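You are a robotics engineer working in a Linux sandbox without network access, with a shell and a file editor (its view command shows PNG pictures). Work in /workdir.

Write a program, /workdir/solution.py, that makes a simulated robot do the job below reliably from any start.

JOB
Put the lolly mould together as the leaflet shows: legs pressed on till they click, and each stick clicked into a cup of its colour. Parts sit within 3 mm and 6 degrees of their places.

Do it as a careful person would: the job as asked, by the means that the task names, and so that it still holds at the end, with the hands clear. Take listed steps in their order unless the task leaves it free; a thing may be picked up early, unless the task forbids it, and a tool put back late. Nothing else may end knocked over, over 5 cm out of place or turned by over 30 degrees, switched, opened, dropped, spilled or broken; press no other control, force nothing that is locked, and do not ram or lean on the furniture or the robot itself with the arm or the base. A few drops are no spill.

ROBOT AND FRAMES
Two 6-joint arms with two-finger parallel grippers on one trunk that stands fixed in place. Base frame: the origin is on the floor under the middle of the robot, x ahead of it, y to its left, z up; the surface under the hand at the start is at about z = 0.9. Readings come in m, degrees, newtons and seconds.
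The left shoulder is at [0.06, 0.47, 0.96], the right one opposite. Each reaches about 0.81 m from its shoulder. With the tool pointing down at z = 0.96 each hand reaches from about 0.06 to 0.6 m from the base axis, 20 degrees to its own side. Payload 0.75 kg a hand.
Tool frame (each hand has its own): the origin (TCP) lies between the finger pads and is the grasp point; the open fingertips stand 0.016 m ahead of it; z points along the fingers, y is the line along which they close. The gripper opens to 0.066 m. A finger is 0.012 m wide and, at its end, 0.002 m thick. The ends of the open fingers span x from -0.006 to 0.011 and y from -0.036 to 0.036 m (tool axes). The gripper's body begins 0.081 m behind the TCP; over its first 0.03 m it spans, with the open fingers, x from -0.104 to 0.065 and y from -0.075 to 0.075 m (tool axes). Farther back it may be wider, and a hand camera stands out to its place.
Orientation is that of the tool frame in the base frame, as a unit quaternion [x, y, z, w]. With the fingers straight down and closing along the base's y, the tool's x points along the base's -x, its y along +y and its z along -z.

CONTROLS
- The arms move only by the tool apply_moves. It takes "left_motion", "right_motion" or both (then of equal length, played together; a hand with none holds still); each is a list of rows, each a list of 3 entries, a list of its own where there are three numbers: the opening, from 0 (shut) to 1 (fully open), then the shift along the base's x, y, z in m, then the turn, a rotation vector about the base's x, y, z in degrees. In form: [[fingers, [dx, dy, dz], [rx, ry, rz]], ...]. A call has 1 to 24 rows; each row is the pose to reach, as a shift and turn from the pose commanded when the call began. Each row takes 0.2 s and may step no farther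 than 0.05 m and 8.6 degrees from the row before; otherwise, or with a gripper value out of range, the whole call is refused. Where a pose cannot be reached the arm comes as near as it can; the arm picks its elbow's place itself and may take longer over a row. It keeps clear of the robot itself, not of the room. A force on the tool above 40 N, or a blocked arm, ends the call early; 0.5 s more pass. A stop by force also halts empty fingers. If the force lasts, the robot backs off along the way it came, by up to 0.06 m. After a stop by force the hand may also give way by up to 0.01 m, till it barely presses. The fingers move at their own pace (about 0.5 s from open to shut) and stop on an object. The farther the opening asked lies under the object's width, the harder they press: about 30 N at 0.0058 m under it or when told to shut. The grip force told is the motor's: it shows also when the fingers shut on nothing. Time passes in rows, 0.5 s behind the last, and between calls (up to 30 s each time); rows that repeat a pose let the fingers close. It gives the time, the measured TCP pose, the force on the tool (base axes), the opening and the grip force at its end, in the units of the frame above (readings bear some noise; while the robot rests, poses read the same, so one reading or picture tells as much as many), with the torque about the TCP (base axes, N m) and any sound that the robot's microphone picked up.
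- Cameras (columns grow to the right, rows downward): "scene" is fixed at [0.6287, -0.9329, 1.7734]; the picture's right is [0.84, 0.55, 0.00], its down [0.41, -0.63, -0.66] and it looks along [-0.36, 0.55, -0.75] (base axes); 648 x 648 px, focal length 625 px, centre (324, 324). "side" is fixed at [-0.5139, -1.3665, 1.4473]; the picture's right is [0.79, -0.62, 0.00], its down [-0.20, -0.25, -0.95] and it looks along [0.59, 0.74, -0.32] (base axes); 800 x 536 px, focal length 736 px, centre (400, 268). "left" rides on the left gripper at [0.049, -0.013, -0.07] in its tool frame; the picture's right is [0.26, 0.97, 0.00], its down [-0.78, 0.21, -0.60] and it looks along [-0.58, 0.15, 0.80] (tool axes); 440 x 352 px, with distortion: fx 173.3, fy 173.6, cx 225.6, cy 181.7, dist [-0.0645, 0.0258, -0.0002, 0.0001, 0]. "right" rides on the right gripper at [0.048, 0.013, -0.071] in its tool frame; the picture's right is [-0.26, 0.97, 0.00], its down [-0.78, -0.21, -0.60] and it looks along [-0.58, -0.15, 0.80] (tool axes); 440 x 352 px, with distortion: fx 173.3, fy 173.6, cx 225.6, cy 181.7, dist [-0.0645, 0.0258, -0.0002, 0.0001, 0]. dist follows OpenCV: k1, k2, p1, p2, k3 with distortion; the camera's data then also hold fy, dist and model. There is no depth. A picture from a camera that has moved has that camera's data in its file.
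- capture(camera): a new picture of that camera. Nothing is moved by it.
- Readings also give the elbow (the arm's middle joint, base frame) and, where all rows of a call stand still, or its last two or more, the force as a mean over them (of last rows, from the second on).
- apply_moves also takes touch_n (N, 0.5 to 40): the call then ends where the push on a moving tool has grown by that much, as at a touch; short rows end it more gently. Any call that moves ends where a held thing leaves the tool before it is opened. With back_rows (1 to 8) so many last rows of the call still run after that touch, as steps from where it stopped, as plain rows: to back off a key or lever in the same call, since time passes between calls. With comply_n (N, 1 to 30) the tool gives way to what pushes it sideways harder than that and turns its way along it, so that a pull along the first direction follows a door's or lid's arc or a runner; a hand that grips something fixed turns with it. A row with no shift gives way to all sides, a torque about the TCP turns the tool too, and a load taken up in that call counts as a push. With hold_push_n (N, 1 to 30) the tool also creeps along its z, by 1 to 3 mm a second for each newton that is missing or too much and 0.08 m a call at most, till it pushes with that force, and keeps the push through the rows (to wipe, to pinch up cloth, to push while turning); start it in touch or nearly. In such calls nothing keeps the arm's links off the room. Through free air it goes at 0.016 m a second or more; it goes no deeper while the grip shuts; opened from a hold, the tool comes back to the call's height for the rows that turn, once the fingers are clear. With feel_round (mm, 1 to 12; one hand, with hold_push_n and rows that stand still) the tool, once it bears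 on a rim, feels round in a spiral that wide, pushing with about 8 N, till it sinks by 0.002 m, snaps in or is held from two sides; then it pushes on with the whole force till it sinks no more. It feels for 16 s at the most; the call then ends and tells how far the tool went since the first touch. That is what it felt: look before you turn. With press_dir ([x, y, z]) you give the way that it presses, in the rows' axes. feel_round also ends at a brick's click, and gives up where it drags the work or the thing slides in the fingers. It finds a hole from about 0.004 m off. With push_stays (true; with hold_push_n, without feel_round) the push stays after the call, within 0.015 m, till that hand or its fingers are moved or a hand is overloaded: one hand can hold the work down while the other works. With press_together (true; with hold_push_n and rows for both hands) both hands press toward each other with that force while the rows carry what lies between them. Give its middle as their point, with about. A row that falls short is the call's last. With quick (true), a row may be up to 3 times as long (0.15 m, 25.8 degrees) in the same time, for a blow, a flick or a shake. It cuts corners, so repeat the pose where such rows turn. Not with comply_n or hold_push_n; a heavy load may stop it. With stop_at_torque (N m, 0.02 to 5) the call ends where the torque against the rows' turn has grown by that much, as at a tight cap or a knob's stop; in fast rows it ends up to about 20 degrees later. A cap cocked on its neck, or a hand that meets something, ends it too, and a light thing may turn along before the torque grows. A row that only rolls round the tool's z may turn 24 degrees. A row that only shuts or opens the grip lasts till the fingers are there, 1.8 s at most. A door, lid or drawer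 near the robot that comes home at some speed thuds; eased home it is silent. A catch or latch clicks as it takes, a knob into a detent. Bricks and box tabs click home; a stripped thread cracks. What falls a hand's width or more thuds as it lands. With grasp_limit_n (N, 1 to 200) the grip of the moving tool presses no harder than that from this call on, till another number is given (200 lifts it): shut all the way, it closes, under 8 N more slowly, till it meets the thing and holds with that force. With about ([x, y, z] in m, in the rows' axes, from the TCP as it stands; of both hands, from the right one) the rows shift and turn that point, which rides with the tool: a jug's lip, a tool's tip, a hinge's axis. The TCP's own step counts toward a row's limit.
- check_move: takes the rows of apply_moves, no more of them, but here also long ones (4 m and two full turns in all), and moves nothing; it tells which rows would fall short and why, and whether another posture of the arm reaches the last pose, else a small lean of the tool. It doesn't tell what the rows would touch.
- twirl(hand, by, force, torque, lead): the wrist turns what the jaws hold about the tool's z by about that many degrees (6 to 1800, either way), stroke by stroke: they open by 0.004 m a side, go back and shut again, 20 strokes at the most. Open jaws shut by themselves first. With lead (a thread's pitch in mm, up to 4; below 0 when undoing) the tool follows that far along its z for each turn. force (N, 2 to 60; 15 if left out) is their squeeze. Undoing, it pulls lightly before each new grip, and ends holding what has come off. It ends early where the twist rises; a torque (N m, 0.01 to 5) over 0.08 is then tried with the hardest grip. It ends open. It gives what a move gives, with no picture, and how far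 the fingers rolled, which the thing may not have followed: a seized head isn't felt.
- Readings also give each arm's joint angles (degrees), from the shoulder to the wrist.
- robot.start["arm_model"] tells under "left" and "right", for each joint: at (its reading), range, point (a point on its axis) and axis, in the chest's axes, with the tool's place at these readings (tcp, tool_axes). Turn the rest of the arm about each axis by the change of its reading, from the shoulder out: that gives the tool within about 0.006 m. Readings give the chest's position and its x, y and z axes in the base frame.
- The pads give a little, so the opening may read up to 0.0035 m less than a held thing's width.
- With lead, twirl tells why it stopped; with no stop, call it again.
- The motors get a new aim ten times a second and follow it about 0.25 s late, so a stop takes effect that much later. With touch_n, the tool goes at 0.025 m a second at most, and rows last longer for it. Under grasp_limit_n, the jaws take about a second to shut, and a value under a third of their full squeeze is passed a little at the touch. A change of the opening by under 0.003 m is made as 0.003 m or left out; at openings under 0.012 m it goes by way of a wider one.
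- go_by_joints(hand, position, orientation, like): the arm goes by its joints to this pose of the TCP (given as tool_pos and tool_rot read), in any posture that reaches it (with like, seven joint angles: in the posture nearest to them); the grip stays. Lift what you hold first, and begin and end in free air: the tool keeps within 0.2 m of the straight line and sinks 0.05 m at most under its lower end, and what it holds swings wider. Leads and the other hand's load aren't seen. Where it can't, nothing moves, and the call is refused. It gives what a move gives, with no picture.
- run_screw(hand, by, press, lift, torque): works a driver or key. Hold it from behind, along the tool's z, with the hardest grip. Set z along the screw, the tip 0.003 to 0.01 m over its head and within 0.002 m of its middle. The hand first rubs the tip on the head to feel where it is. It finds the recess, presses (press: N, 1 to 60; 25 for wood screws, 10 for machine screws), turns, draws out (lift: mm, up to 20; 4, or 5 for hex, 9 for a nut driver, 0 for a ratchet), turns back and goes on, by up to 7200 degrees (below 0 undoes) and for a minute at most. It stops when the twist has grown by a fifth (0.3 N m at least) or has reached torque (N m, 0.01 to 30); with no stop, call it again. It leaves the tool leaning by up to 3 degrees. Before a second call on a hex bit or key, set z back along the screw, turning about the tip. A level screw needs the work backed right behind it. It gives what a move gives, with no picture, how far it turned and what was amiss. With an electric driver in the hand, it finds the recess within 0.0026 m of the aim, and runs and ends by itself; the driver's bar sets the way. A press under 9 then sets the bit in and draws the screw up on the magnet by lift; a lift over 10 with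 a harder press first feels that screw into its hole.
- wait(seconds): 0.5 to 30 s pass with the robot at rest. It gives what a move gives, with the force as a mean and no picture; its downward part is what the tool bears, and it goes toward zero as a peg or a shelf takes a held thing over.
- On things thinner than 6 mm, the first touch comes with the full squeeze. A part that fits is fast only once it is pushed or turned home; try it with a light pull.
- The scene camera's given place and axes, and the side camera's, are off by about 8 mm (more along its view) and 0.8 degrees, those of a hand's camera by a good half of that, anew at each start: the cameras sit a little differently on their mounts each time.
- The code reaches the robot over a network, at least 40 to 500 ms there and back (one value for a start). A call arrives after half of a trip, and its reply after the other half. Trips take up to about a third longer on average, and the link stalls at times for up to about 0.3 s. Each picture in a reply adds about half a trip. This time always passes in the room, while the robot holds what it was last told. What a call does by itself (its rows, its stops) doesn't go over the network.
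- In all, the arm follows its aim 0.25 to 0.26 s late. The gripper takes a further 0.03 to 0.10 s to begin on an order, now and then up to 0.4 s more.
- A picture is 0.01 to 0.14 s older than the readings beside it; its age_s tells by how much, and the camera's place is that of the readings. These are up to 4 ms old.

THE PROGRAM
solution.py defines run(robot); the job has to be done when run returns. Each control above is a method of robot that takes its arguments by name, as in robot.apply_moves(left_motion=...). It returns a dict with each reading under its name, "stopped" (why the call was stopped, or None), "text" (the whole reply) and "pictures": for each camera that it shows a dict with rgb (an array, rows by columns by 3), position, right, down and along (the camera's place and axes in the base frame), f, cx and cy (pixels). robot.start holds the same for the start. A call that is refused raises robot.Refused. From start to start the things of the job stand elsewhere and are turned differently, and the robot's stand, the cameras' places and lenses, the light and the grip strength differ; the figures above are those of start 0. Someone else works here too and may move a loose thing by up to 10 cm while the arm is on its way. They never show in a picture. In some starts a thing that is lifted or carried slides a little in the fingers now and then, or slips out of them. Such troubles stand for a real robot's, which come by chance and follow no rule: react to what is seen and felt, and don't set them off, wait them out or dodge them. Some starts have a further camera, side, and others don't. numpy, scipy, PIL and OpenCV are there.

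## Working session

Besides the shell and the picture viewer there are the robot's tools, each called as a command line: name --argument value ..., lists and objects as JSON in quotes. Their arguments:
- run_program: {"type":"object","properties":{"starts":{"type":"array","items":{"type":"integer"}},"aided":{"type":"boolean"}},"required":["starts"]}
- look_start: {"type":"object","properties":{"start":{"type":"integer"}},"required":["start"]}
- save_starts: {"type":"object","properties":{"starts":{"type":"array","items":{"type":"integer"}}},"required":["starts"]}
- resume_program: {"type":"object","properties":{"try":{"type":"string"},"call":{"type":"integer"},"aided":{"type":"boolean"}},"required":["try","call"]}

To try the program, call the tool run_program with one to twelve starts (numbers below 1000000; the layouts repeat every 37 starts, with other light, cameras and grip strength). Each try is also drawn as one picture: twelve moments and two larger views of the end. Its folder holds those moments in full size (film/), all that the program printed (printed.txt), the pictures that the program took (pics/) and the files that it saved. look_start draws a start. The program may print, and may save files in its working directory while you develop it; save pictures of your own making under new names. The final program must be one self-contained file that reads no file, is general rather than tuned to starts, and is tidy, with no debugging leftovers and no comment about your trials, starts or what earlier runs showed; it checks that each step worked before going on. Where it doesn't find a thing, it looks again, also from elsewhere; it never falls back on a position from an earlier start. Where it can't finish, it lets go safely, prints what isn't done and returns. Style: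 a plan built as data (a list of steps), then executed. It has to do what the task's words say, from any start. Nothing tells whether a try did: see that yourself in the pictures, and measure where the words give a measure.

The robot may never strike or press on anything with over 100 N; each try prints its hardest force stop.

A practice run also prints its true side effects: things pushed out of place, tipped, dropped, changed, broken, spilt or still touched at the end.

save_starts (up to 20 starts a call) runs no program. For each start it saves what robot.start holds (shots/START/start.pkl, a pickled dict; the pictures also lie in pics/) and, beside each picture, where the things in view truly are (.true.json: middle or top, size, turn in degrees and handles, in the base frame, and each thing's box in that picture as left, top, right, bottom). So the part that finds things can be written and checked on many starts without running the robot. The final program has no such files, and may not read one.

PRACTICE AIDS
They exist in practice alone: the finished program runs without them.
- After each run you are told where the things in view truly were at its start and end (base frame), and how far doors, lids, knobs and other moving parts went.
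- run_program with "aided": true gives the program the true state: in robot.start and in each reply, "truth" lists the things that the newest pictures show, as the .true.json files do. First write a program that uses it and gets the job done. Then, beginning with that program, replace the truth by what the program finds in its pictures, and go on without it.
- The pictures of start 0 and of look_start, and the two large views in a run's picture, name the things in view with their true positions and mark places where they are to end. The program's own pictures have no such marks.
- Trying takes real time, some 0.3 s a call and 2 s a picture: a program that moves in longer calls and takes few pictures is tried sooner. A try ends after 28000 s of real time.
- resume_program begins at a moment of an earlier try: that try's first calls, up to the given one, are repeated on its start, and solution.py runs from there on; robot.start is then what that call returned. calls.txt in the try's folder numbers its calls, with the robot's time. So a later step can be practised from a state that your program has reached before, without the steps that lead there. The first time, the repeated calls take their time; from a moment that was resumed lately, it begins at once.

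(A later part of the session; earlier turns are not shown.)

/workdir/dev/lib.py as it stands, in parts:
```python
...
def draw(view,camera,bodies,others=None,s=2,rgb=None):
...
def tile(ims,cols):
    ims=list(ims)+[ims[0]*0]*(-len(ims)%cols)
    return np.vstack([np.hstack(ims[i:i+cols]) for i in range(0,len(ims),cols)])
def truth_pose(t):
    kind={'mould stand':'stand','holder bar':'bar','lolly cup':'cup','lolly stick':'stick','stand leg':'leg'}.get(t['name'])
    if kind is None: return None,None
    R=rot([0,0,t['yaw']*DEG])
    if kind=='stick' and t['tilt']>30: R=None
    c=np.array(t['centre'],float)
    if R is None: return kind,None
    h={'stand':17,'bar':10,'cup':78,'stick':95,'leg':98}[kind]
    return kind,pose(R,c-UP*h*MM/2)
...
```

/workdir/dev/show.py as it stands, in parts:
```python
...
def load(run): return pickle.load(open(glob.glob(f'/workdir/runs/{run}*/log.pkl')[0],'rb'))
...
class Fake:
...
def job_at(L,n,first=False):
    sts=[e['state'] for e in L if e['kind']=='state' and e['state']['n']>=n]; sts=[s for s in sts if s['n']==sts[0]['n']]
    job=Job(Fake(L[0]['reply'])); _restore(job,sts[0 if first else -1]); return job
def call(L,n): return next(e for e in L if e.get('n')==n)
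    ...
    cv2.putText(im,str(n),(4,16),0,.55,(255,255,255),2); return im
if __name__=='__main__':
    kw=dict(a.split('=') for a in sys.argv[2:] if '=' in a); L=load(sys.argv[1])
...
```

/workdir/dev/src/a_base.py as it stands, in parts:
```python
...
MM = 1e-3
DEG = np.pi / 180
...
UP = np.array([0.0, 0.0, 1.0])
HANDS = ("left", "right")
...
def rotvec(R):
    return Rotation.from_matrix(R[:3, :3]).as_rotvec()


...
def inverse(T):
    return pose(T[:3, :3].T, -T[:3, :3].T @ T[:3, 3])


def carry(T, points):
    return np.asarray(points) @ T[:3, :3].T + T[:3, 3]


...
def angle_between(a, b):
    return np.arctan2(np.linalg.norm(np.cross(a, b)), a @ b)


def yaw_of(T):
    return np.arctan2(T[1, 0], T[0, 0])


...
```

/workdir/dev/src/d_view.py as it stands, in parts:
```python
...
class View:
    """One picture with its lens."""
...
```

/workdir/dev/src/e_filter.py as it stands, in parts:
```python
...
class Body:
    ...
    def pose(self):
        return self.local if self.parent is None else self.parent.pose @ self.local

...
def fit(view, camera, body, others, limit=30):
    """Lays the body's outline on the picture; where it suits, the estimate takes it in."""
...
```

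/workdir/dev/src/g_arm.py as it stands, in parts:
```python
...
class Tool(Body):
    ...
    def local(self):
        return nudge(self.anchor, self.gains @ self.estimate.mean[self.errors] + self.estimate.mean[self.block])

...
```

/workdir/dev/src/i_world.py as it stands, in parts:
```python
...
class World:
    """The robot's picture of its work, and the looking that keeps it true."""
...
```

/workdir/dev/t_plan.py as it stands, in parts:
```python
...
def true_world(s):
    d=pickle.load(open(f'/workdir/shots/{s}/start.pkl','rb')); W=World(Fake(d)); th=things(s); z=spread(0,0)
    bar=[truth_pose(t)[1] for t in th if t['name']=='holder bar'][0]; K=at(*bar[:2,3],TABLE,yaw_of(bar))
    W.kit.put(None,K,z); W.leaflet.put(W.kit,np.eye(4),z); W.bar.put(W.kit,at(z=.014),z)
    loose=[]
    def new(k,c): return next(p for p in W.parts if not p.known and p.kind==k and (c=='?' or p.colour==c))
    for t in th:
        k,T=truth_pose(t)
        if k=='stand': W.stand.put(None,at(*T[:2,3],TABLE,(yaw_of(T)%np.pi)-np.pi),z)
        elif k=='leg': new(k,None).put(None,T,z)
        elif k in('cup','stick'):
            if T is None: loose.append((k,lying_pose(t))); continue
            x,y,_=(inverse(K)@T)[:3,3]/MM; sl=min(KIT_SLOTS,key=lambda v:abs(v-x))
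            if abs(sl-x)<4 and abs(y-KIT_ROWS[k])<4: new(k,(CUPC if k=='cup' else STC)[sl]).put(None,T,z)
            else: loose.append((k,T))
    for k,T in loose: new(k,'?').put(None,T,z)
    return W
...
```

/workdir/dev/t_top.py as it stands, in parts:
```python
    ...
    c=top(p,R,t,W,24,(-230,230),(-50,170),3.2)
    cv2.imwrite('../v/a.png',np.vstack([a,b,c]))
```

```bash
cd /workdir; ls runs; tail -n +32 runs/005_start0/trace.txt | grep -v glide | cut -c1-200 | head -90
```

```text
003_start0
004_start0
004_start5
005_start0
005_start5
  23    54  take right leg lean 32 w 18 [305.5 -14.8 905.9]
  26    63    watch r bar 0.95/61/1.0 kit 0.98/50/2.1 stand 0.79/38/0.6 leg 0.97/86/1.6 err [ 1.3 -1.6 -2.3] [-7.8  0.7  1.1] 
  28    68    grip r gap 16.5 F [-3.2 -5.4 -0.2]
  29    70 SEAT leg at 146 mm
  31    75    watch r stand 0.93/73/0.9 leg 0.91/91/0.5 err [ 0.7 -2.  -2.3] [-6.4  1.1  2.2]  held [ 0.6 -0.6 -0.4] [-2.3 -0.1  0.7]
  31    75    astray 1.3 [ 0.2 -1.  45.1]
  33    79    watch r stand 1.00/70/0.3 leg 0.79/91/0.4 err [ 0.6 -1.9 -2.4] [-6.1  1.5  2.4]  held [ 0.6 -0.6 -0.4] [-2.4 -0.1  0.8]
  33    79    astray 3.6 [-1.6  3.2 18.5]
  34    81    astray 1.4 [-0.7 -1.1 18.4]
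  35    82    astray 1.4 [ 1.1 -0.8 20.1]
  37    85    watch r stand 0.99/67/0.9 leg 0.78/91/0.5 err [ 0.5 -1.9 -2.6] [-6.6  2.   2. ]  held [ 0.5 -0.6 -0.3] [-2.4 -0.2  0.9]
  38    88    REPLY None ['heard: snap']
  38    88    press (25,) F [ 4.4 -0.9 16.1] pos [ 378.5 -396.1  978.8]
  39    88    watch r stand 0.92/72/5.5 leg 0.69/91/0.6 err [ 0.5 -1.9 -3.1] [-9.   2.7  1.3]  held [ 0.6 -0.6 -0.3] [-2.4 -0.2  0.9]
  40    91    press (0,) F [-0.5 -0.4 -0.8] pos [ 378.2 -395.6  978.9]
  41    93    grip r gap 31.4 F [3.5 1.8 0.4]
  43    95    watch r stand 0.99/81/1.7 leg 0.79/72/1.8 err [ 0.7 -2.2 -3. ] [-9.4  1.1  0.2] 
  43    95 FETCH leg at -146 mm real 208
  43    95  take left leg lean 42 w 18 [293.  365.4 906. ]
  45    99    watch l bar 0.99/271/1.5 kit 0.55/100/2.0! stand 0.00/7/0.0! leg 0.88/80/2.2 err [-1.9 -2.   2.8] [-4.1  3.3 -0.4] 
  48   107    grip l gap 16.5 F [1.3 0.4 0.1]
  49   109  set down [436.5 -65.5 899.8]
  51   115    watch l stand 0.89/115/2.4 kit 0.44/16/0.3! leg 0.90/92/0.6 err [-2.2 -1.6  1.8] [-5.3 -2.2 -0.5]  held [-0.4 -0.1  0.4] [2.  0.1 2.7]
  51   115    astray 3.5 [ 2.4  2.3 24.6]
  56   125    grip l gap 31.6 F [-2.8  3.6 -0.6]
  57   127  take right leg lean 32 w 18 [436.5 -65.5 899.8]
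  60   135    watch r kit 1.00/50/0.6 stand 1.00/26/2.2 bar 1.00/14/2.1 leg 0.98/88/0.5 err [ 1.1 -1.4 -2.4] [-6.5  1.4  1. ] 
  62   138    watch r kit 1.00/50/0.8 stand 1.00/25/1.3 bar 1.00/16/1.4 leg 0.91/86/0.8 err [ 1.2 -1.4 -2.4] [-6.6  1.   0.7] 
  65   145    grip r gap 16.2 F [-3.4 -3.5  0.7]
  66   147 SEAT leg at -146 mm
  68   149    watch r bar 1.00/175/0.4 kit 0.98/127/1.6 stand 0.94/62/2.5 leg 0.93/92/0.5 err [ 1.2 -1.5 -2.5] [-6.6  1.  -0.4]  held [-0.6 -1.1  0.4] [-0.9 -0.1  0.3]
  68   149    astray 2.5 [ 0.5  2.3 42. ]
  70   152    watch r bar 1.00/160/0.4 kit 1.00/71/1.0 stand 0.96/57/1.3 leg 0.89/93/0.5 err [ 1.1 -1.4 -2.5] [-6.6  1.2 -0. ]  held [-0.6 -1.3  0.3] [-0.7 -0.1 -0. ]
  70   152    astray 2.2 [-1.7  1.  22.3]
  71   155    astray 1.1 [-0.2 -1.1 18.4]
  73   157    watch r bar 1.00/105/0.5 stand 1.00/59/1.4 kit 1.00/40/0.8 leg 0.86/93/0.6 err [ 1.1 -1.4 -2.6] [-6.9  1.3  0.4]  held [-0.5 -1.2  0.3] [-0.8 -0.1  0. ]
  74   160    REPLY None ['heard: snap']
  74   160    press (25,) F [ 2.2  3.8 18.6] pos [ 368.4 -110.9  978.7]
  75   160    watch r bar 1.00/77/1.0 stand 0.95/65/5.7 kit 1.00/30/1.4 leg 0.76/80/0.3 err [ 1.  -1.7 -2.9] [-7.9  2.   1.4]  held [-0.5 -1.2  0.3] [-0.7 -0.1 -0. ]
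  76   164    press (0,) F [-1.3 -2.6 -0.5] pos [ 367.9 -110.8  978.8]
  77   166    grip r gap 32.2 F [-0.5 -1.9 -1.4]
  79   168    watch r bar 1.00/121/1.2 kit 0.99/87/1.6 stand 0.97/70/3.5 leg 0.85/82/0.8 err [ 1.5 -1.4 -2.5] [-7.7  0.6  0. ] 
  79   168 FETCH bar at 0 mm real 364
  79   168  take left bar lean -0 w 14 [301.6 174.2 914.5]
  82   177    watch l bar 0.96/255/1.7 kit 0.98/65/3.1 err [-0.1 -3.2  1.9] [-6.1 -4.4  0.5] 
  84   182    grip l gap 9.8 F [ 0.6 -0.6  5. ]
  85   184  hand over
  87   188    watch l kit 0.88/65/0.7 stand 1.00/17/0.3 bar 0.56/209/1.3! err [-1.3 -2.7  0.8] [-7.2 -2.3 -0.4]  held [-0. -0.  0.] [-1.6  0.  -0.1]
  89   194    watch r bar 0.88/427/0.7 kit 0.99/83/0.7 err [ 1.  -1.5 -2.1] [-6.9  0.7 -0.4] 
  91   196    watch r bar 0.87/425/2.3 kit 0.98/83/1.0 err [ 1.  -1.5 -2.2] [-7.   0.5 -0.2] 
  94   203    grip r gap 47.6 F [-1.5 -3.  -0.5]
  95   206    grip l gap 28.0 F [-0.3  0.5  0. ]
  97   211 SEAT bar at 0 mm
 100   221    watch r bar 0.84/623/0.3 err [-2.7 -0.7  0.6] [-1.  6. -2.]  held [0.  0.2 0.4] [ 0.9 -0.1  0.1]
 100   221    astray 1.3 [-0.2 -0.1 39.2]
 102   224    watch r bar 0.86/623/0.1 err [-2.8 -0.7  0.5] [-0.8  6.2 -2.1]  held [0.  0.2 0.4] [ 0.9 -0.1  0.1]
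 102   224    astray 1.0 [-0.9 -0.2 22.5]
 104   228    watch r bar 0.27/622/0.5! err [-2.8 -0.6  0.4] [-0.7  6.5 -2.1]  held [0.  0.2 0.4] [ 0.9 -0.1  0.1]
 105   231    grip r gap 61.6 F [-0.1  0.3  3.4]
 107   233    watch r bar 0.85/477/2.7 stand 0.00/9/0.0! err [-3.   0.6  0.8] [3.9 6.2 0.3] 
 107   233 FETCH pink cup at -110 mm real 522
 107   233  take left pink cup lean 22 w 36 [425.  149.1 903.9]
 109   238    watch l kit 0.85/85/1.1 cup 1.00/61/2.1 err [-1.9 -1.6  2. ] [-8.1 -0.5  0.9] 
 111   241    watch l kit 0.82/95/1.7 stand 0.00/7/0.0! cup 1.00/61/2.4 err [-1.6 -1.8  2.3] [-7.7 -0.8  1.5] 
 114   247    grip l gap 36.4 F [-5.4  4.3 -0.2]
 115   250  set down [429.5  29.2 903.7]
 118   260    watch l kit 0.95/66/0.9 stand 0.71/41/1.9 cup 0.78/97/0.9 err [-1.6 -2.2  1.9] [-8.  -3.4  1.2]  held [ 0.6 -1.1 -0.2] [-0.3 -0.1 -3.4]
 118   260    astray 4.6 [ 2.4 -3.7 30.7]
 123   271    grip l gap 50.4 F [ 1.8 -1.9  0.5]
 124   273  take right pink cup lean 32 w 36 [429.5  29.2 903.7]
 127   282    watch r kit 0.95/58/0.5 cup 0.95/70/1.7 err [ 1.3 -2.  -2.2] [-7.4  1.2  0.9] 
 129   284    watch r kit 0.91/68/0.6 cup 0.98/67/1.5 err [ 1.3 -2.2 -2.1] [-7.3  1.   1.5] 
 131   289    grip r gap 36.4 F [-5.7 -8.7 -0.4]
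 132   291 SEAT pink cup at -110 mm
 134   296    watch r kit 0.98/179/0.4 bar 0.80/122/6.5! cup 0.82/106/1.1 err [ 1.7 -1.4 -1.9] [-6.4 -1.6  1.1]  held [ 1.  -3.  -0.6] [ 2.8  0.5 -1.3]
 134   296    astray 4.2 [ 3.1  2.  81.3]
 135   298    astray 2.5 [-0.2 -2.5 75.1]
 137   301    watch r bar 0.75/196/5.2! kit 0.96/91/0.6 stand 1.00/15/0.8 cup 0.70/65/0.3 err [ 1.4 -1.2 -2.1] [-6.9 -1.2  1.1]  held [ 1.  -2.9 -0.6] [ 2.8  0.6 -1.3]
 137   301    astray 1.9 [ 1.2 -1.5 25.5]
 138   304    astray 1.5 [-1.3 -0.7 24.6]
 140   306    watch r bar 0.24/181/3.7! kit 1.00/66/0.3 stand 1.00/21/3.1 cup 0.71/69/0.7 err [ 1.4 -1.2 -2.3] [-6.3 -0.9  1.3]  held [ 1.  -2.9 -0.6] [ 2.8  0.5 -1.4]
 141   309    grip r gap 50.4 F [1.5 0.2 0.5]
 143   311    watch r bar 0.86/218/5.6 kit 0.92/119/3.5 stand 0.83/23/0.8 cup 0.91/59/1.5 err [ 1.3 -2.5 -1.7] [-1.6 -2.2  3.2] 
 143   311 FETCH yellow cup at -66 mm real 714
 143   311  take right yellow cup lean 32 w 36 [ 292.7 -103.7  900.4]
 145   316    watch r kit 0.94/78/1.3 bar 0.99/69/5.2 stand 0.58/67/1.2! cup 0.91/81/5.7 err [ 1.  -2.8 -2.3] [-3.2 -3.3  4.7] 
 147   318    watch r kit 0.96/77/1.5 bar 0.99/73/2.9 stand 0.54/70/1.3! cup 0.96/84/1.2 err [ 0.9 -2.7 -2.4] [-3.3 -2.8  5. ] 
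 149   324    grip r gap 35.8 F [-3.  -3.3  0.5]
 150   326 SEAT yellow cup at -66 mm
 152   330    watch r bar 0.86/167/2.0 kit 0.94/156/1.4 stand 1.00/13/0.4 cup 0.57/102/1.9! err [ 1.4 -1.7 -1.5] [-1.9 -4.5  4.3]  held [-0.  -0.2  0. ] [-0.3 -0.   1.3]
```

```bash
cd /workdir; awk '/FETCH leg at -146/{f=1} /SEAT bar/{f=0} f' runs/005_start5/trace.txt | cut -c1-190 | head -70; grep -h "FETCH" runs/005_start5/trace.txt | awk '{print $2,$4,$5,$NF}' | tr '\n' '|'
```

```text
  29    59 FETCH leg at -146 mm real 131
  29    59  take left leg lean 32 w 18 [351.4 461.5 906. ]
  31    63    watch l bar 1.00/131/1.1 kit 0.95/97/2.4 leg 0.90/78/1.6 err [-0.7 -0.7  2. ] [ 0.1  2.2 -0.9] 
  32    66    glide l miss [-1.2  0.4 -1.4] [-0.1  0.7  0.1] F [ 0.9 -1.7  2.5]
  33    68    grip l gap 16.5 F [ 0.  -0.5  5.4]
  34    69    glide l miss [1.  0.5 0. ] [-0.1 -0.5  0.1] F [ 0.2  0.9 -3.9]
  34    69  set down [329.7  25.9 900.1]
  37    77    watch l kit 0.99/67/0.8 stand 0.51/39/0.5! bar 0.00/6/0.0! leg 0.82/91/0.6 err [-0.6 -0.3  1.8] [-1.2 -2.  -0.9]  held [ 0.2 -1.7 -0.1] [-1.  -0.   0.1]
  37    77    astray 1.8 [-0.5 -1.6 32.4]
  38    80    glide l miss [-1.3  1.7  2.9] [-0.2 -0.3  0. ] F [1.  0.  2.9]
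  39    81    glide l miss [-0.4 -1.8  0.4] [0.1 0.4 0.1] F [-4.4  5.2 -1.4]
  40    83    glide l miss [ 0.3 -2.  -0.1] [-0.3 -0.1 -0.1] F [ 3.6 -7.7  2.2]
  41    84    glide l miss [-0.5  0.2  0.2] [-0.1 -0.1  0. ] F [ 3.4 -6.3  1. ]
  42    86    grip l gap 31.7 F [-0.5  1.  -0.7]
  43    88    glide l miss [ 0.4  0.6 -3.7] [ 0.7  0.5 -0.1] F [ 3.3 -6.1 -1.3]
  43    88  take right leg lean 32 w 18 [329.7  25.9 900.1]
  46    96    watch r stand 0.82/78/3.2 kit 0.98/42/2.3 bar 0.00/10/0.0! leg 0.84/80/1.1 err [0.2 0.9 0.8] [ 5.5  1.2 -5.7] 
  47    98    glide r miss [ 1.2 -0.  -0.5] [-0.1  0.1  0.2] F [ 0.7 -0.2 -2.6]
  48    98    watch r stand 0.79/76/1.2 kit 0.96/48/0.9 bar 0.00/11/0.0! leg 0.87/78/0.7 err [0.3 1.1 0.7] [ 5.2  1.5 -5.6] 
  49   100    glide r miss [-0.4 -1.8  1.5] [ 0.1 -0.3  0. ] F [-4.1 -7.4 -1.9]
  50   102    grip r gap 16.7 F [-4.  -7.2  0.8]
  51   104    glide r miss [ 0.1  0.6 -7.8] [-0.7  0.6 -0. ] F [ 0.9  0.7 -4.2]
  51   104 SEAT leg at -146 mm
  53   107    watch r bar 1.00/187/0.8 kit 0.97/158/1.8 stand 0.85/61/4.4 leg 0.90/100/1.6 err [-0.2  1.5  0.7] [ 2.1 -2.6 -4.2]  held [-2.8  0.1  1.8] [-0.9 -3.6  0.7]
  53   107    astray 6.9 [ 6.1  1.3 47.4]
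  54   110    glide r miss [-3.5  1.   0.1] [ 0.2 -0.2  0.4] F [0.8 0.3 2.8]
  55   110    watch r bar 0.98/170/0.8 kit 0.97/132/1.0 stand 0.91/55/1.1 leg 0.88/100/0.3 err [-0.1  1.5  0.9] [ 2.8 -3.4 -3.4]  held [-2.9  0.3  1.8] [-1.1 -3.7  0.8]
  55   110    astray 3.1 [-3.   0.6 18.6]
  56   112    glide r miss [-0.7 -1.  -1.8] [-0.3  0.2  0.3] F [-2.4 -4.9 -0.7]
  56   112    astray 1.7 [-1.  -1.4 17.1]
  57   113    glide r miss [ 1.   0.  -0.2] [-0.2  0.2 -0.2] F [-4.9 -7.9 -2.2]
  57   113    astray 0.9 [ 0.8 -0.3 18.8]
  58   115    glide r miss [3.6 2.8 8.9] [ 1.4 -1.5 -0.3] F [ 5.3  5.1 10.3]
  59   115    watch r bar 1.00/131/1.1 kit 0.96/129/0.8 stand 0.84/61/0.7 leg 0.29/100/1.0! err [0.  1.5 0.8] [ 2.5 -3.4 -3.1]  held [-2.9  0.3  1.8] [-1.1 -3.7  0.8]
  60   118    press (25,) F [ 3.8  5.2 24.2] pos [417.4 -11.5 994.5]
  61   118    watch r bar 1.00/128/1.5 kit 0.98/125/1.1 stand 0.89/57/0.7 leg 0.60/100/1.2 err [0.1 1.3 1. ] [ 2.5 -3.3 -3.1]  held [-2.7 -0.2  1.7] [-0.6 -3.5  0.4]
  62   121    press (0,) F [-4.5 -4.5 -0.5] pos [416.6 -11.5 994.4]
  63   123    grip r gap 31.7 F [2.5 2.  1.5]
  64   125    glide r miss [ 1.7  1.  -4.6] [-0.1  0.2 -0.3] F [6.3 7.6 1.1]
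  65   125    watch r bar 0.99/195/0.6 kit 1.00/134/1.1 stand 0.82/60/0.6 leg 0.31/80/2.8! err [-0.   1.5  0.8] [ 2.2 -3.  -3.1] 
  65   125 FETCH bar at 0 mm real 276
  65   125  take left bar lean -0 w 14 [357.3 270.7 914.7]
  67   129    watch l bar 0.99/277/1.1 kit 0.84/95/2.9 err [-1.  -1.   1.4] [-2.8  1.2  0.3] 
  68   132    glide l miss [ 0.   0.7 -0. ] [0.1 0.1 0.4] F [-0.7 -1.3  2.5]
  69   134    grip l gap 9.9 F [ 2.9 -0.8  6. ]
  70   136    glide l miss [-0.6  0.4 -1.7] [ 0.   0.3 -0. ] F [-0.1 -1.3 -4. ]
  70   136  hand over
  73   143    watch l kit 1.00/208/0.5 stand 0.00/11/0.0! bar 0.88/206/0.2 err [-0.6 -1.2  0.8] [-1.7 -0.1 -0.6]  held [-0.3 -0.6  0. ] [-0.1 -0.  -0.4]
  75   148    watch r bar 0.87/417/1.7 err [-1.  -0.2  0.1] [ 1.4 -0.  -8. ] 
  76   150    glide r miss [ 0.4  2.1 -5.1] [-0.2  0.1  0.1] F [7.1 6.9 1.6]
  77   150    watch r bar 0.90/403/0.8 kit 1.00/59/0.6 err [-1.  -0.1  0.2] [ 1.4  0.2 -8.1] 
  78   153    glide r miss [-1.5 -3.3  5.3] [ 0.2 -0.3  0.1] F [-6.8 -9.5 -4.7]
  79   154    glide r miss [-0.7 -0.7 -0.5] [-0.2 -0.   0.1] F [ -8.5 -10.9  -3.6]
  80   156    grip r gap 47.3 F [-6.8 -9.5 -0.3]
  81   158    grip l gap 27.9 F [-3.3  2.8 -1.7]
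  82   160    glide l miss [ 3.  -2.1  1.4] [-0.  -0.2  0.1] F [-5.4  5.8 -4.2]
20 leg at 41|59 leg at 131|125 bar at 276|179 pink cup 406|244 yellow cup 549|310 teal cup 706|347 pink cup 801|414 yellow cup 956|481 teal cup 1105|551 pink stick 1272|593 yellow stick 1382|669 teal stick 1562|736 pink stick 1716|810 yellow stick 1886|885 teal stick 2064|
```

```bash
cd /workdir/dev; python3 show.py 005_start5 48 53 55 59 s=1.6
```

```text
(no output)
```

View /workdir/v/a.png

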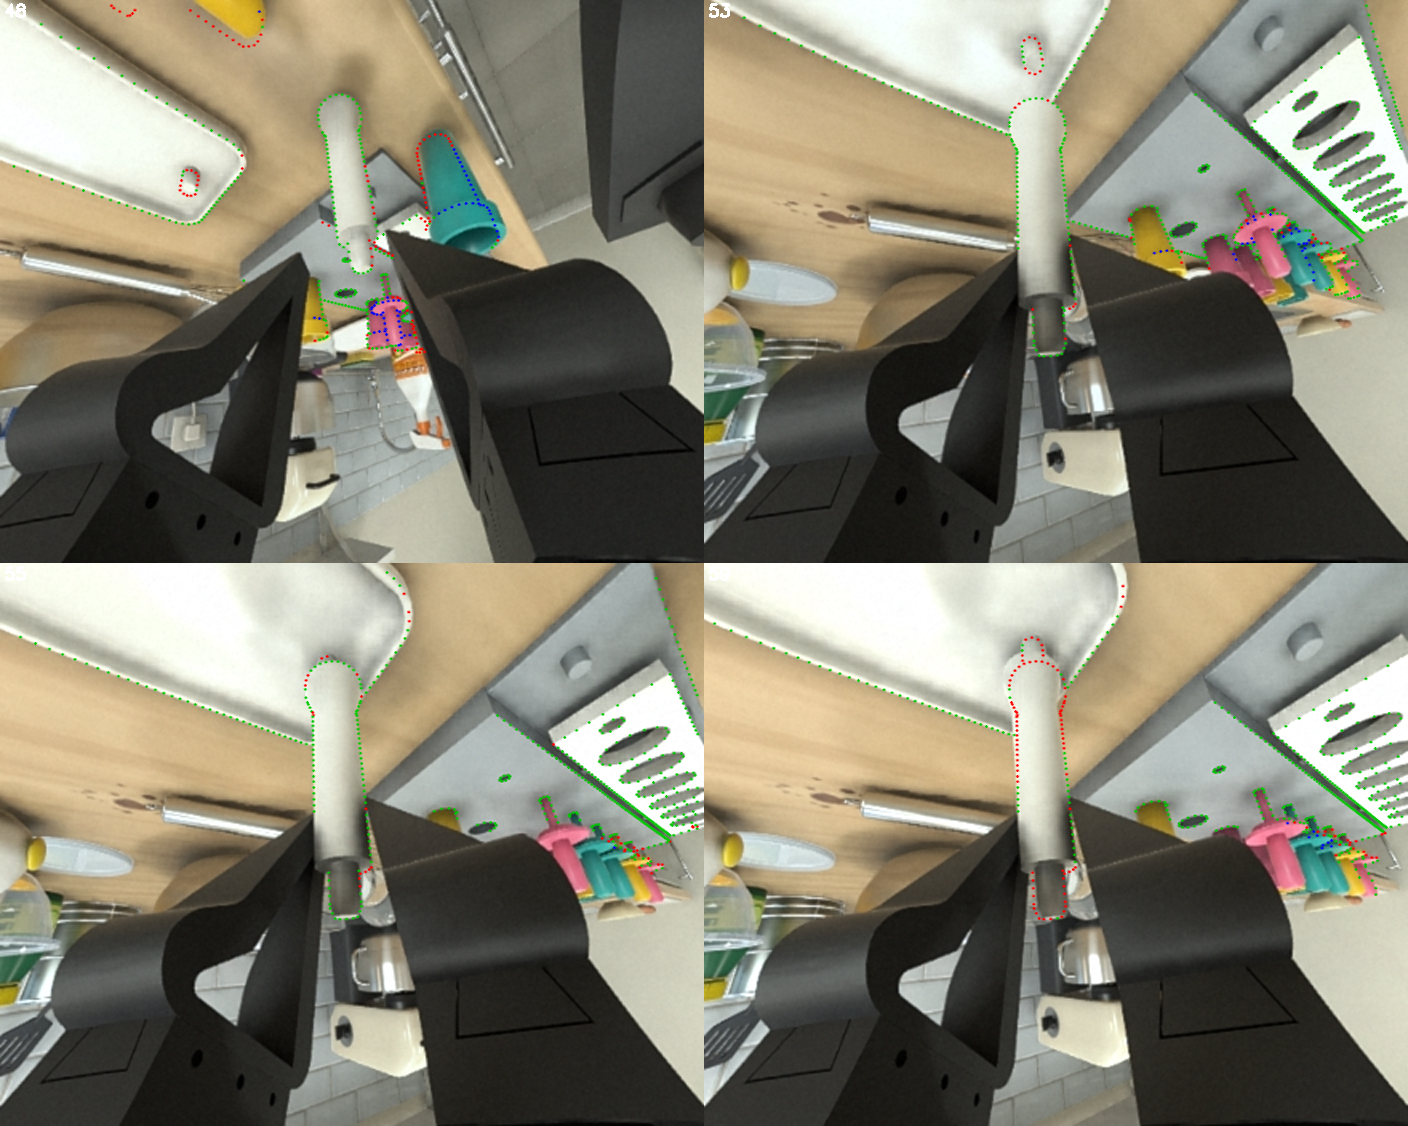

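```bash
cd /workdir/dev; cat > cmp.py <<'E'
"cmp.py RUN from to: estimate minus truth (mm) at each look"
from show import *
NAME={'stand':'mould stand','bar':'holder bar','cup':'lolly cup','stick':'lolly stick','leg':'stand leg'}
H={'stand':17,'bar':10,'cup':78,'stick':95,'leg':98}
def diff(b,truth):
    c=carry(b.pose,[0,0,H[b.kind]*MM/2]); ts=[t for t in truth if t['name']==NAME[b.kind]]
    if not ts: return None
    t=min(ts,key=lambda t:np.linalg.norm(c-t['centre'])); d=(c-t['centre'])/MM
    if np.linalg.norm(d)>30: return None
    x='%s%s'%(b.kind[:3],d)
    if b.kind in('stand','bar'): x+='y%+.1f'%((yaw_of(b.pose)/DEG-t['yaw']+90)%180-90)
    if b.kind!='stand': x+='t%.1f/%.1f'%(angle_between(b.pose[:3,2],UP)/DEG,t['tilt'])
    return x
if __name__=='__main__':
    np.set_printoptions(precision=1,suppress=True,floatmode='fixed',sign='+')
    L=load(sys.argv[1]); a,b=int(sys.argv[2]),int(sys.argv[3])
    for e in L:
        if e['kind']=='capture' and a<=e['n']<=b:
            W=job_at(L,e['n'],True).world; arm=W.arms[HANDS.index(e['kw']['camera'])]
            near=min((p for p in W.parts if p.known and p.kind!='bar'),key=lambda p:np.linalg.norm(carry(p.pose,[0,0,.07])-arm.tool.pose[:3,3]))
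            print(e['n'],arm.hand[0],'*' if arm.held else ' ',' '.join(filter(None,[diff(x,e['reply']['truth']) for x in (W.stand,W.bar,near) if x.known])),'cam',arm.camera.local[:3,3]/MM,arm.looks)
E
python3 - <<'E'
from show import *
L=load('005_start5'); print(call(L,53)['reply']['truth'][:2])
E
python3 cmp.py 005_start5 0 66
```

```text
[{'name': 'mould stand', 'centre': [0.413, -0.165, 0.908], 'size': [0.33, 0.085, 0.017], 'yaw': -91.0, 'tilt': 0, 'foot_top_z': [0.9, 0.917]}, {'name': 'holder bar', 'centre': [0.356, 0.27, 0.919], 'size': [0.322, 0.048, 0.01], 'yaw': -90.0, 'tilt': 0, 'foot_top_z': [0.914, 0.924]}]Traceback (most recent call last):
  File "/workdir/dev/cmp.py", line 20, in <module>
    near=min((p for p in W.parts if p.known and p.kind!='bar'),key=lambda p:np.linalg.norm(carry(p.pose,[0,0,.07])-arm.tool.pose[:3,3]))
ValueError: min() iterable argument is empty
```

```bash
cd /workdir/dev; sed -i 's/-arm.tool.pose\[:3,3\]))$/-arm.tool.pose[:3,3]),default=W.bar)/' cmp.py; python3 cmp.py 005_start5 0 66;  python3 cmp.py 005_start0 0 110
```

```text
3 l    cam [+47.8  -9.4 -71.8] 1
5 r   bar[+0.7 +0.2 +0.0]y+0.3t0.0/0.0 leg[+1.3 +0.7 -0.0]t0.1/0.0 cam [+49.2 +14.3 -70.4] 1
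7 l   sta[+4.8 +3.9 +0.5]y+0.3 bar[-0.2 +0.5 +0.2]y+0.6t0.1/0.0 sti[+0.6 +1.1 +0.5]t0.2/0.0 cam [+47.8  -9.4 -71.7] 2
10 r   sta[+2.5 +2.7 +0.4]y+0.2 bar[-1.6 +0.6 +0.3]y+0.4t0.0/0.0 leg[-0.4 +0.9 +0.1]t0.2/0.0 cam [+49.3 +14.3 -70.5] 1
12 r   sta[+2.6 +2.5 +0.4]y+0.2 bar[-1.5 +0.6 +0.3]y+0.4t0.0/0.0 leg[-0.1 +0.9 +0.1]t0.3/0.0 cam [+49.3 +14.3 -70.5] 1
18 r * sta[+0.2 +2.9 +0.4]y-0.1 bar[-1.5 +1.4 +0.3]y+0.1t0.0/0.0 leg[+1.0 +1.2 +0.3]t1.3/1.0 cam [+49.2 +14.3 -70.4] 1
20 r * sta[+0.5 +2.7 +0.4]y-0.1 bar[-1.5 +1.2 +0.3]y+0.1t0.0/0.0 leg[+0.8 +1.2 +0.4]t0.1/1.0 cam [+49.2 +14.3 -70.4] 1
23 r * sta[+0.6 +1.8 +0.4]y-0.1 bar[-1.5 +1.3 +0.3]y+0.1t0.0/0.0 leg[+0.1 +1.0 -0.2]t0.2/1.0 cam [+49.2 +14.3 -70.4] 1
25 r * sta[+2.2 +1.6 +0.4]y+0.8 bar[-1.4 +1.2 +0.3]y+0.1t0.0/0.0 leg[+0.6 +2.2 +1.3]t2.4/2.0 cam [+49.2 +14.3 -70.4] 1
29 r   sta[+3.3 -0.3 +0.4]y+0.8 bar[-1.3 +1.2 +0.3]y+0.1t0.0/0.0 leg[+2.4 +0.1 -0.2]t0.7/0.0 cam [+49.2 +14.3 -70.4] 1
31 l   sta[+3.6 +0.1 +0.4]y+0.8 bar[-0.9 +1.6 +0.5]y+0.1t0.0/0.0 leg[-1.2 +1.2 -0.1]t0.3/0.0 cam [+47.8  -9.4 -71.7] 2
37 l * sta[+4.1 -0.3 +0.4]y+0.7 bar[-0.1 +1.1 +0.5]y+0.0t0.0/0.0 leg[-0.1 +0.8 +0.5]t0.7/0.0 cam [+47.8  -9.4 -71.7] 2
46 r   sta[+5.8 +0.8 +0.4]y+0.5 bar[+1.2 +1.7 +0.5]y-0.0t0.0/0.0 leg[-1.6 +0.4 +0.1]t0.7/0.0 cam [+49.2 +14.3 -70.4] 1
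48 r   sta[+6.1 +0.9 +0.4]y+0.4 bar[+1.2 +1.7 +0.5]y-0.0t0.1/0.0 leg[-1.5 +0.6 +0.2]t0.7/0.0 cam [+49.2 +14.3 -70.4] 1
53 r * sta[+4.8 +0.9 +0.4]y+0.3 bar[+1.5 +0.9 +0.6]y+0.0t0.1/0.0 leg[+1.4 +0.6 +2.4]t3.7/4.0 cam [+49.2 +14.3 -70.3] 1
55 r * sta[+4.7 +1.1 +0.5]y+0.3 bar[+1.4 +0.8 +0.6]y+0.0t0.1/0.0 leg[+1.6 +0.5 +1.8]t0.2/0.0 cam [+49.2 +14.3 -70.3] 1
59 r * sta[+4.7 +1.2 +0.5]y+0.3 bar[+1.3 +0.7 +0.6]y+0.1t0.1/0.0 leg[+2.1 +1.7 +1.3]t2.0/2.0 cam [+49.2 +14.3 -70.3] 1
61 r * sta[+4.6 +1.3 +0.5]y+0.3 bar[+1.3 +0.6 +0.7]y+0.1t0.1/0.0 leg[+1.6 +0.9 +0.4]t2.1/1.0 cam [+49.2 +14.3 -70.3] 1
65 r   sta[+4.6 +1.4 +0.5]y+0.3 bar[+1.3 +0.7 +0.7]y+0.1t0.1/0.0 cam [+49.2 +14.3 -70.3] 1
3 l    cam [+47.2 -11.8 -78.9] 1
5 r   bar[+1.7 +3.2 +0.0]y-0.2t0.0/0.0 sti[+0.5 +2.1 +0.5]t0.2/0.0 cam [+46.4 +11.4 -69.1] 1
7 l   sta[+1.4 +1.5 +0.5]y+0.5 bar[+0.5 +1.7 +0.2]y+0.3t0.1/0.0 sti[+0.0 +1.1 +0.5]t0.2/0.0 cam [+47.1 -11.9 -78.8] 2
9 l   sta[+1.6 +1.0 +0.5]y+0.4 bar[+2.0 +1.3 +0.2]y+0.1t0.1/0.0 sti[+2.4 +0.4 +0.4]t0.2/0.0 cam [+47.1 -11.9 -78.8] 3
11 r   sta[+2.7 +1.0 +0.5]y+0.3 bar[+2.5 +1.0 +0.2]y+0.3t0.1/0.0 sti[+1.9 +0.5 +0.5]t0.2/0.0 cam [+46.5 +11.4 -69.1] 2
13 l   sta[+2.7 +0.8 +0.5]y+0.2 bar[+3.0 +1.0 +0.2]y+0.2t0.1/0.0 cup[+3.7 +0.4 +0.0]t0.8/0.0 cam [+47.1 -11.9 -78.8] 3
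15 r   sta[+3.1 +0.5 +0.6]y+0.2 bar[+3.1 +0.6 +0.2]y+0.3t0.1/0.0 sti[+2.2 -0.4 +1.2]t105.5/107.0 cam [+46.5 +11.4 -69.1] 3
17 r   sta[+3.7 +0.8 +0.6]y+0.3 bar[+3.4 +0.8 +0.2]y+0.3t0.1/0.0 sti[+2.9 -0.2 +1.2]t105.5/107.0 cam [+46.5 +11.4 -69.1] 3
20 r   sta[+3.7 +0.9 +0.6]y+0.4 bar[+3.7 +0.8 +0.2]y+0.3t0.1/0.0 leg[+3.4 +1.4 -0.1]t0.1/0.0 cam [+46.5 +11.4 -69.1] 3
23 l   sta[+4.0 +0.4 +0.7]y+0.3 bar[+4.4 +0.8 +0.1]y+0.1t0.2/0.0 leg[+3.6 +1.2 -0.1]t0.2/0.0 cam [+47.1 -11.8 -78.8] 3
26 r   sta[+5.7 +0.6 +0.7]y+0.4 bar[+5.6 +1.1 +0.2]y+0.2t0.1/0.0 leg[+5.0 +1.4 -0.2]t0.2/0.0 cam [+46.5 +11.4 -69.1] 3
31 r * sta[+5.6 +0.2 +0.7]y+0.4 bar[+5.6 +0.6 +0.2]y+0.2t0.1/0.0 leg[+6.5 -0.8 -1.8]t1.3/1.0 cam [+46.5 +11.4 -69.1] 3
33 r * sta[+5.6 +0.1 +0.7]y+0.4 bar[+5.6 +0.6 +0.2]y+0.2t0.1/0.0 leg[+6.6 -0.8 -2.3]t0.4/0.0 cam [+46.5 +11.4 -69.1] 3
37 r * sta[+5.6 -0.9 +0.7]y+0.3 bar[+5.6 +0.6 +0.2]y+0.2t0.1/0.0 leg[+6.4 -0.6 -1.7]t0.2/0.0 cam [+46.5 +11.4 -69.1] 3
39 r * sta[+8.8 -0.8 +0.7]y+1.2 bar[+5.8 -0.0 +0.2]y+0.1t0.1/0.0 leg[+8.0 -0.6 -0.2]t1.5/0.0 cam [+46.5 +11.4 -69.1] 3
43 r   sta[+9.1 -0.7 +0.7]y+1.2 bar[+5.9 +0.1 +0.2]y+0.1t0.1/0.0 leg[+7.2 -0.1 -1.8]t1.7/0.0 cam [+46.5 +11.4 -69.1] 3
45 l   sta[+8.7 -0.3 +0.7]y+1.2 bar[+5.1 +0.3 +0.3]y+0.1t0.1/0.0 leg[+5.0 -0.0 +0.2]t0.2/0.0 cam [+47.1 -11.8 -78.8] 3
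51 l * sta[+9.0 -1.0 +0.7]y+1.1 bar[+5.3 -0.4 +0.3]y+0.2t0.1/0.0 leg[+6.0 +1.9 -0.6]t1.1/1.0 cam [+47.1 -11.9 -78.8] 3
60 r   sta[+7.6 -0.5 +0.7]y+1.1 bar[+4.6 -0.6 +0.3]y+0.2t0.1/0.0 leg[+5.3 -0.2 -0.2]t0.2/0.0 cam [+46.5 +11.4 -69.1] 3
62 r   sta[+7.4 -0.3 +0.7]y+1.0 bar[+4.6 -0.7 +0.3]y+0.3t0.1/0.0 leg[+5.2 -0.2 -0.1]t0.1/0.0 cam [+46.5 +11.4 -69.1] 3
68 r * sta[+7.1 -0.5 +0.7]y+0.8 bar[+4.7 -0.7 +0.4]y+0.3t0.0/0.0 leg[+5.4 -1.1 -0.5]t0.9/1.0 cam [+46.5 +11.4 -69.1] 3
70 r * sta[+7.0 -0.5 +0.8]y+0.7 bar[+4.6 -0.7 +0.4]y+0.3t0.0/0.0 leg[+5.1 -0.6 -0.1]t1.2/1.0 cam [+46.5 +11.4 -69.1] 3
73 r * sta[+6.7 -0.6 +0.9]y+0.7 bar[+4.6 -0.8 +0.4]y+0.3t0.0/0.0 leg[+5.1 -0.2 -0.7]t0.2/1.0 cam [+46.5 +11.4 -69.1] 3
75 r * sta[+7.2 +1.9 +0.8]y-0.2 bar[+4.8 -0.9 +0.4]y+0.4t0.0/0.0 leg[+6.1 +0.6 -1.1]t1.3/0.0 cam [+46.5 +11.4 -69.1] 3
79 r   sta[+7.6 +1.3 +0.8]y-0.1 bar[+4.6 -0.8 +0.5]y+0.4t0.0/0.0 leg[+6.1 +0.2 +0.1]t0.3/0.0 cam [+46.5 +11.4 -69.1] 3
82 l   sta[+7.9 +1.2 +0.8]y-0.2 bar[+5.5 -0.8 +0.6]y+0.3t0.0/0.0 sti[+5.6 -1.6 +0.3]t0.2/0.0 cam [+47.1 -11.9 -78.8] 3
87 l * sta[+7.9 +1.3 +0.8]y-0.1 bar[+5.7 -0.8 +2.3]y-0.2t0.9/1.0 sti[+5.6 -1.3 +0.3]t0.1/0.0 cam [+47.1 -11.9 -78.8] 3
89 r   sta[+7.9 +1.3 +0.8]y-0.1 bar[+5.9 -1.6 +0.9]y-0.1t0.6/1.0 sti[+6.1 -1.2 +0.3]t0.2/0.0 cam [+46.5 +11.4 -69.1] 3
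91 r   sta[+7.9 +1.3 +0.8]y-0.1 bar[+5.8 -2.0 +0.6]y-0.2t0.4/1.0 sti[+6.1 -1.2 +0.3]t0.2/0.0 cam [+46.5 +11.4 -69.1] 3
100 r * sta[+7.9 +1.3 +0.8]y-0.1 bar[+4.6 -2.0 +0.0]y+0.2t0.6/1.0 leg[+7.6 +1.0 -0.3]t0.1/0.0 cam [+46.5 +11.4 -69.1] 3
102 r * sta[+7.9 +1.3 +0.8]y-0.1 bar[+5.0 -2.0 +0.3]y-0.2t0.2/0.0 leg[+7.6 +1.0 -0.3]t0.1/0.0 cam [+46.5 +11.4 -69.1] 3
104 r * sta[+6.9 +0.3 +0.8]y-0.1 bar[+4.8 -3.1 +0.1]y-0.1t0.4/3.0 leg[+6.6 +0.0 -0.3]t0.1/0.0 cam [+46.5 +11.4 -69.1] 3
107 r   sta[+7.1 +0.6 +0.8]y-0.1 bar[+5.5 -0.4 -5.6]y+0.2t2.3/4.0 leg[+6.8 +0.3 -0.3]t0.1/0.0 cam [+46.5 +11.4 -69.1] 3
109 l   sta[+7.1 +0.8 +0.8]y-0.1 bar[+5.1 -0.4 -8.2]y-0.1t0.1/4.0 cup[+6.2 -0.7 +0.0]t0.4/0.0 cam [+47.1 -11.8 -78.8] 3
```

```bash
cd /workdir/dev; python3 show.py 005_start5 18 53 55 s=3 crop=140,10,300,260 c=3 bare=1
```

```text
(no output)
```

View /workdir/v/a.png

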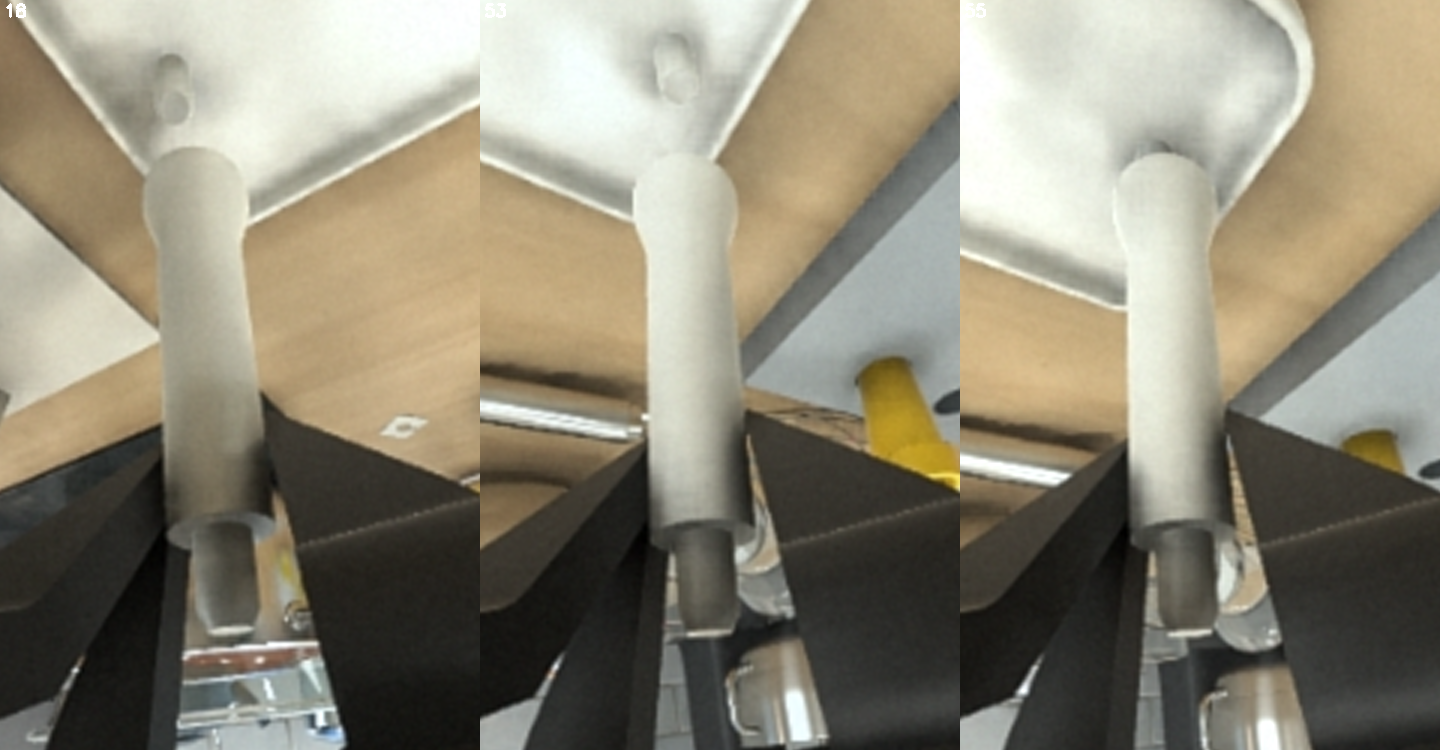

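```bash
cd /workdir; head -45 runs/005_start5/trace.txt | grep -E "watch|inspect|press" | cut -c1-170; grep -o "held.*" runs/005_start5/trace.txt | awk 'NR%4==0' | head -24;  grep -o "held.*" runs/005_start0/trace.txt | awk 'NR%4==0' | head -24
```

```text
   3     5  inspect left [370. 170. 900.] 
   5    14  inspect right [ 409.3 -139.4  900. ] bar 1.00/43 kit 0.94/35
   7    20  inspect left [426.3 210.8 930. ] kit 0.83/323 bar 1.00/248 stand 0.67/27
  10    28    watch r kit 0.95/65/1.9 bar 0.88/42/0.5 stand 0.86/29/1.3 leg 0.89/80/2.2 err [-1.1  0.6  0.2] [ 3.6  0.5 -4.7] 
  12    30    watch r kit 0.98/61/0.8 bar 0.94/48/1.1 stand 1.00/17/0.7 leg 0.94/80/1.7 err [-1.1  0.7  0.3] [ 4.1  0.1 -4.2] 
  18    43    watch r stand 0.92/63/1.3 leg 0.83/102/1.5 err [0.5 1.5 0.9] [ 2.2 -0.5  0.3]  held [-1.6 -0.2  1. ] [ 1.  -3.4 -2.8]
  20    46    watch r stand 0.98/65/0.7 leg 0.75/102/0.5 err [0.4 1.4 0.8] [ 2.1 -0.3 -0.3]  held [-1.6  0.1  1. ] [ 0.8 -3.4 -2.6]
  23    49    watch r stand 0.98/66/0.4 leg 0.83/102/0.5 err [0.4 1.3 0.9] [ 2.1 -0.6 -0.4]  held [-1.6  0.1  1. ] [ 0.7 -3.4 -2.6]
  24    52    press (25,) F [ 5.4 -0.8 18.7] pos [ 415.3 -307.4  981. ]
  25    52    watch r stand 0.94/72/3.2 leg 0.61/102/0.3 err [0.5 1.2 0.6] [ 0.6 -0.  -1.6]  held [-1.6  0.2  1. ] [ 0.6 -3.5 -2.5]
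  26    55    press (0,) F [2.3 2.1 0.6] pos [ 415.3 -306.8  981.4]
  29    59    watch r stand 0.97/76/1.3 leg 0.89/80/1.2 err [0.4 1.  0.4] [ 0.8 -0.9 -1.8] 
  31    63    watch l bar 1.00/131/1.1 kit 0.95/97/2.4 leg 0.90/78/1.6 err [-0.7 -0.7  2. ] [ 0.1  2.2 -0.9] 
held [-1.6  0.2  1. ] [ 0.6 -3.5 -2.5]
held [-2.9  0.3  1.8] [-1.1 -3.7  0.8]
held [-0.2 -0.3 -0.5] [-1.  -3.   0.3]
held [-1.1 -2.6  1. ] [ 2.3 -2.6 -3.4]
held [ 0.4 -2.6 -0.4] [ 5.2 -2.5 -1.8]
held [-1.6 -3.9  0.6] [ 0.5 -2.6  1.1]
held [-0.6 -2.9  0.6] [ 5.  -2.1 -4.5]
held [-1.6 -2.2  1.4] [ 5.5 -2.2 -2.8]
held [-1.9 -2.5  1.7] [ 2.  -2.6 -2.3]
held [ 0.2 -3.8 -0.4] [ 1.1 -2.6 -4.4]
held [ 0.3  1.1 -0.2] [ 5.8 -2.9  8.7]
held [ 0.2 -0.7 -0.2] [ 0.7 -2.8  4.6]
held [ 0.2 -1.3 -0.1] [-1.  -2.8  2.8]
held [-0.3 -1.5  0.5] [-1.   0.1  1.5]
held [-0.  -2.8  0. ] [ 0.6 -2.9  2. ]
held [ 0.2 -1.1 -0.1] [-1.  -3.   3.2]
held [ 0.6 -0.6 -0.3] [-2.4 -0.2  0.9]
held [-0.5 -1.2  0.3] [-0.8 -0.1  0. ]
held [0.  0.2 0.4] [ 0.9 -0.1  0.1]
held [ 1.  -2.9 -0.6] [ 2.8  0.6 -1.3]
held [-0.4  1.9  0.2] [1.4 0.1 5.3]
held [ 0.8 -0.8 -0.3] [ 1.7  0.1 -3.7]
held [0.  0.3 0. ] [-1.5  0.   1. ]
held [ 0.6 -1.2 -0.4] [ 0.8 -0.1 -2.3]
held [ 0.3  1.2 -0.2] [-0.4  0.3 -2.8]
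```

```bash
cd /workdir/dev; cat > t_fing3.py <<'E'
from show import *
ims=[]
for run,n in (('005_start5',5),('004_start5',5),('005_start5',3),('005_start0',5)):
    L=load(run); e=call(L,n); h=e['kw']['camera']; p=e['reply']['pictures'][h]
    W=World(Fake(L[0]['reply'])); arm=W.arms[HANDS.index(h)]; v=View(p); c0=arm.camera.local
    f=fit(v,arm.camera,arm.tool,[]); print(run,h,f.score,f.count,f.surprise,(arm.camera.local-c0)[:3,3]/MM,rotvec(inverse(c0)@arm.camera.local)/DEG)
    ims.append(draw(v,arm.camera,[arm.tool],s=1.6,rgb=p['rgb'])[200:])
cv2.imwrite('../v/a.png',tile(ims,2))
E
python3 t_fing3.py
```

```text
005_start5 right 0.8651685393258427 178 2.635174366505304 [1.41  2.148 1.953] [-0.05   0.816 -0.362]
004_start5 right 0.9011627906976745 172 2.0422110761487255 [ 2.74   6.408 -3.531] [-0.05  -0.09   0.449]
005_start5 left 0.9830508474576272 177 0.7480774625290147 [-0.045  2.857 -0.117] [-0.11   0.079 -0.1  ]
005_start0 right 0.84 175 1.2341836660733687 [-1.075 -1.461  3.226] [ 0.08  -0.282 -0.184]
```

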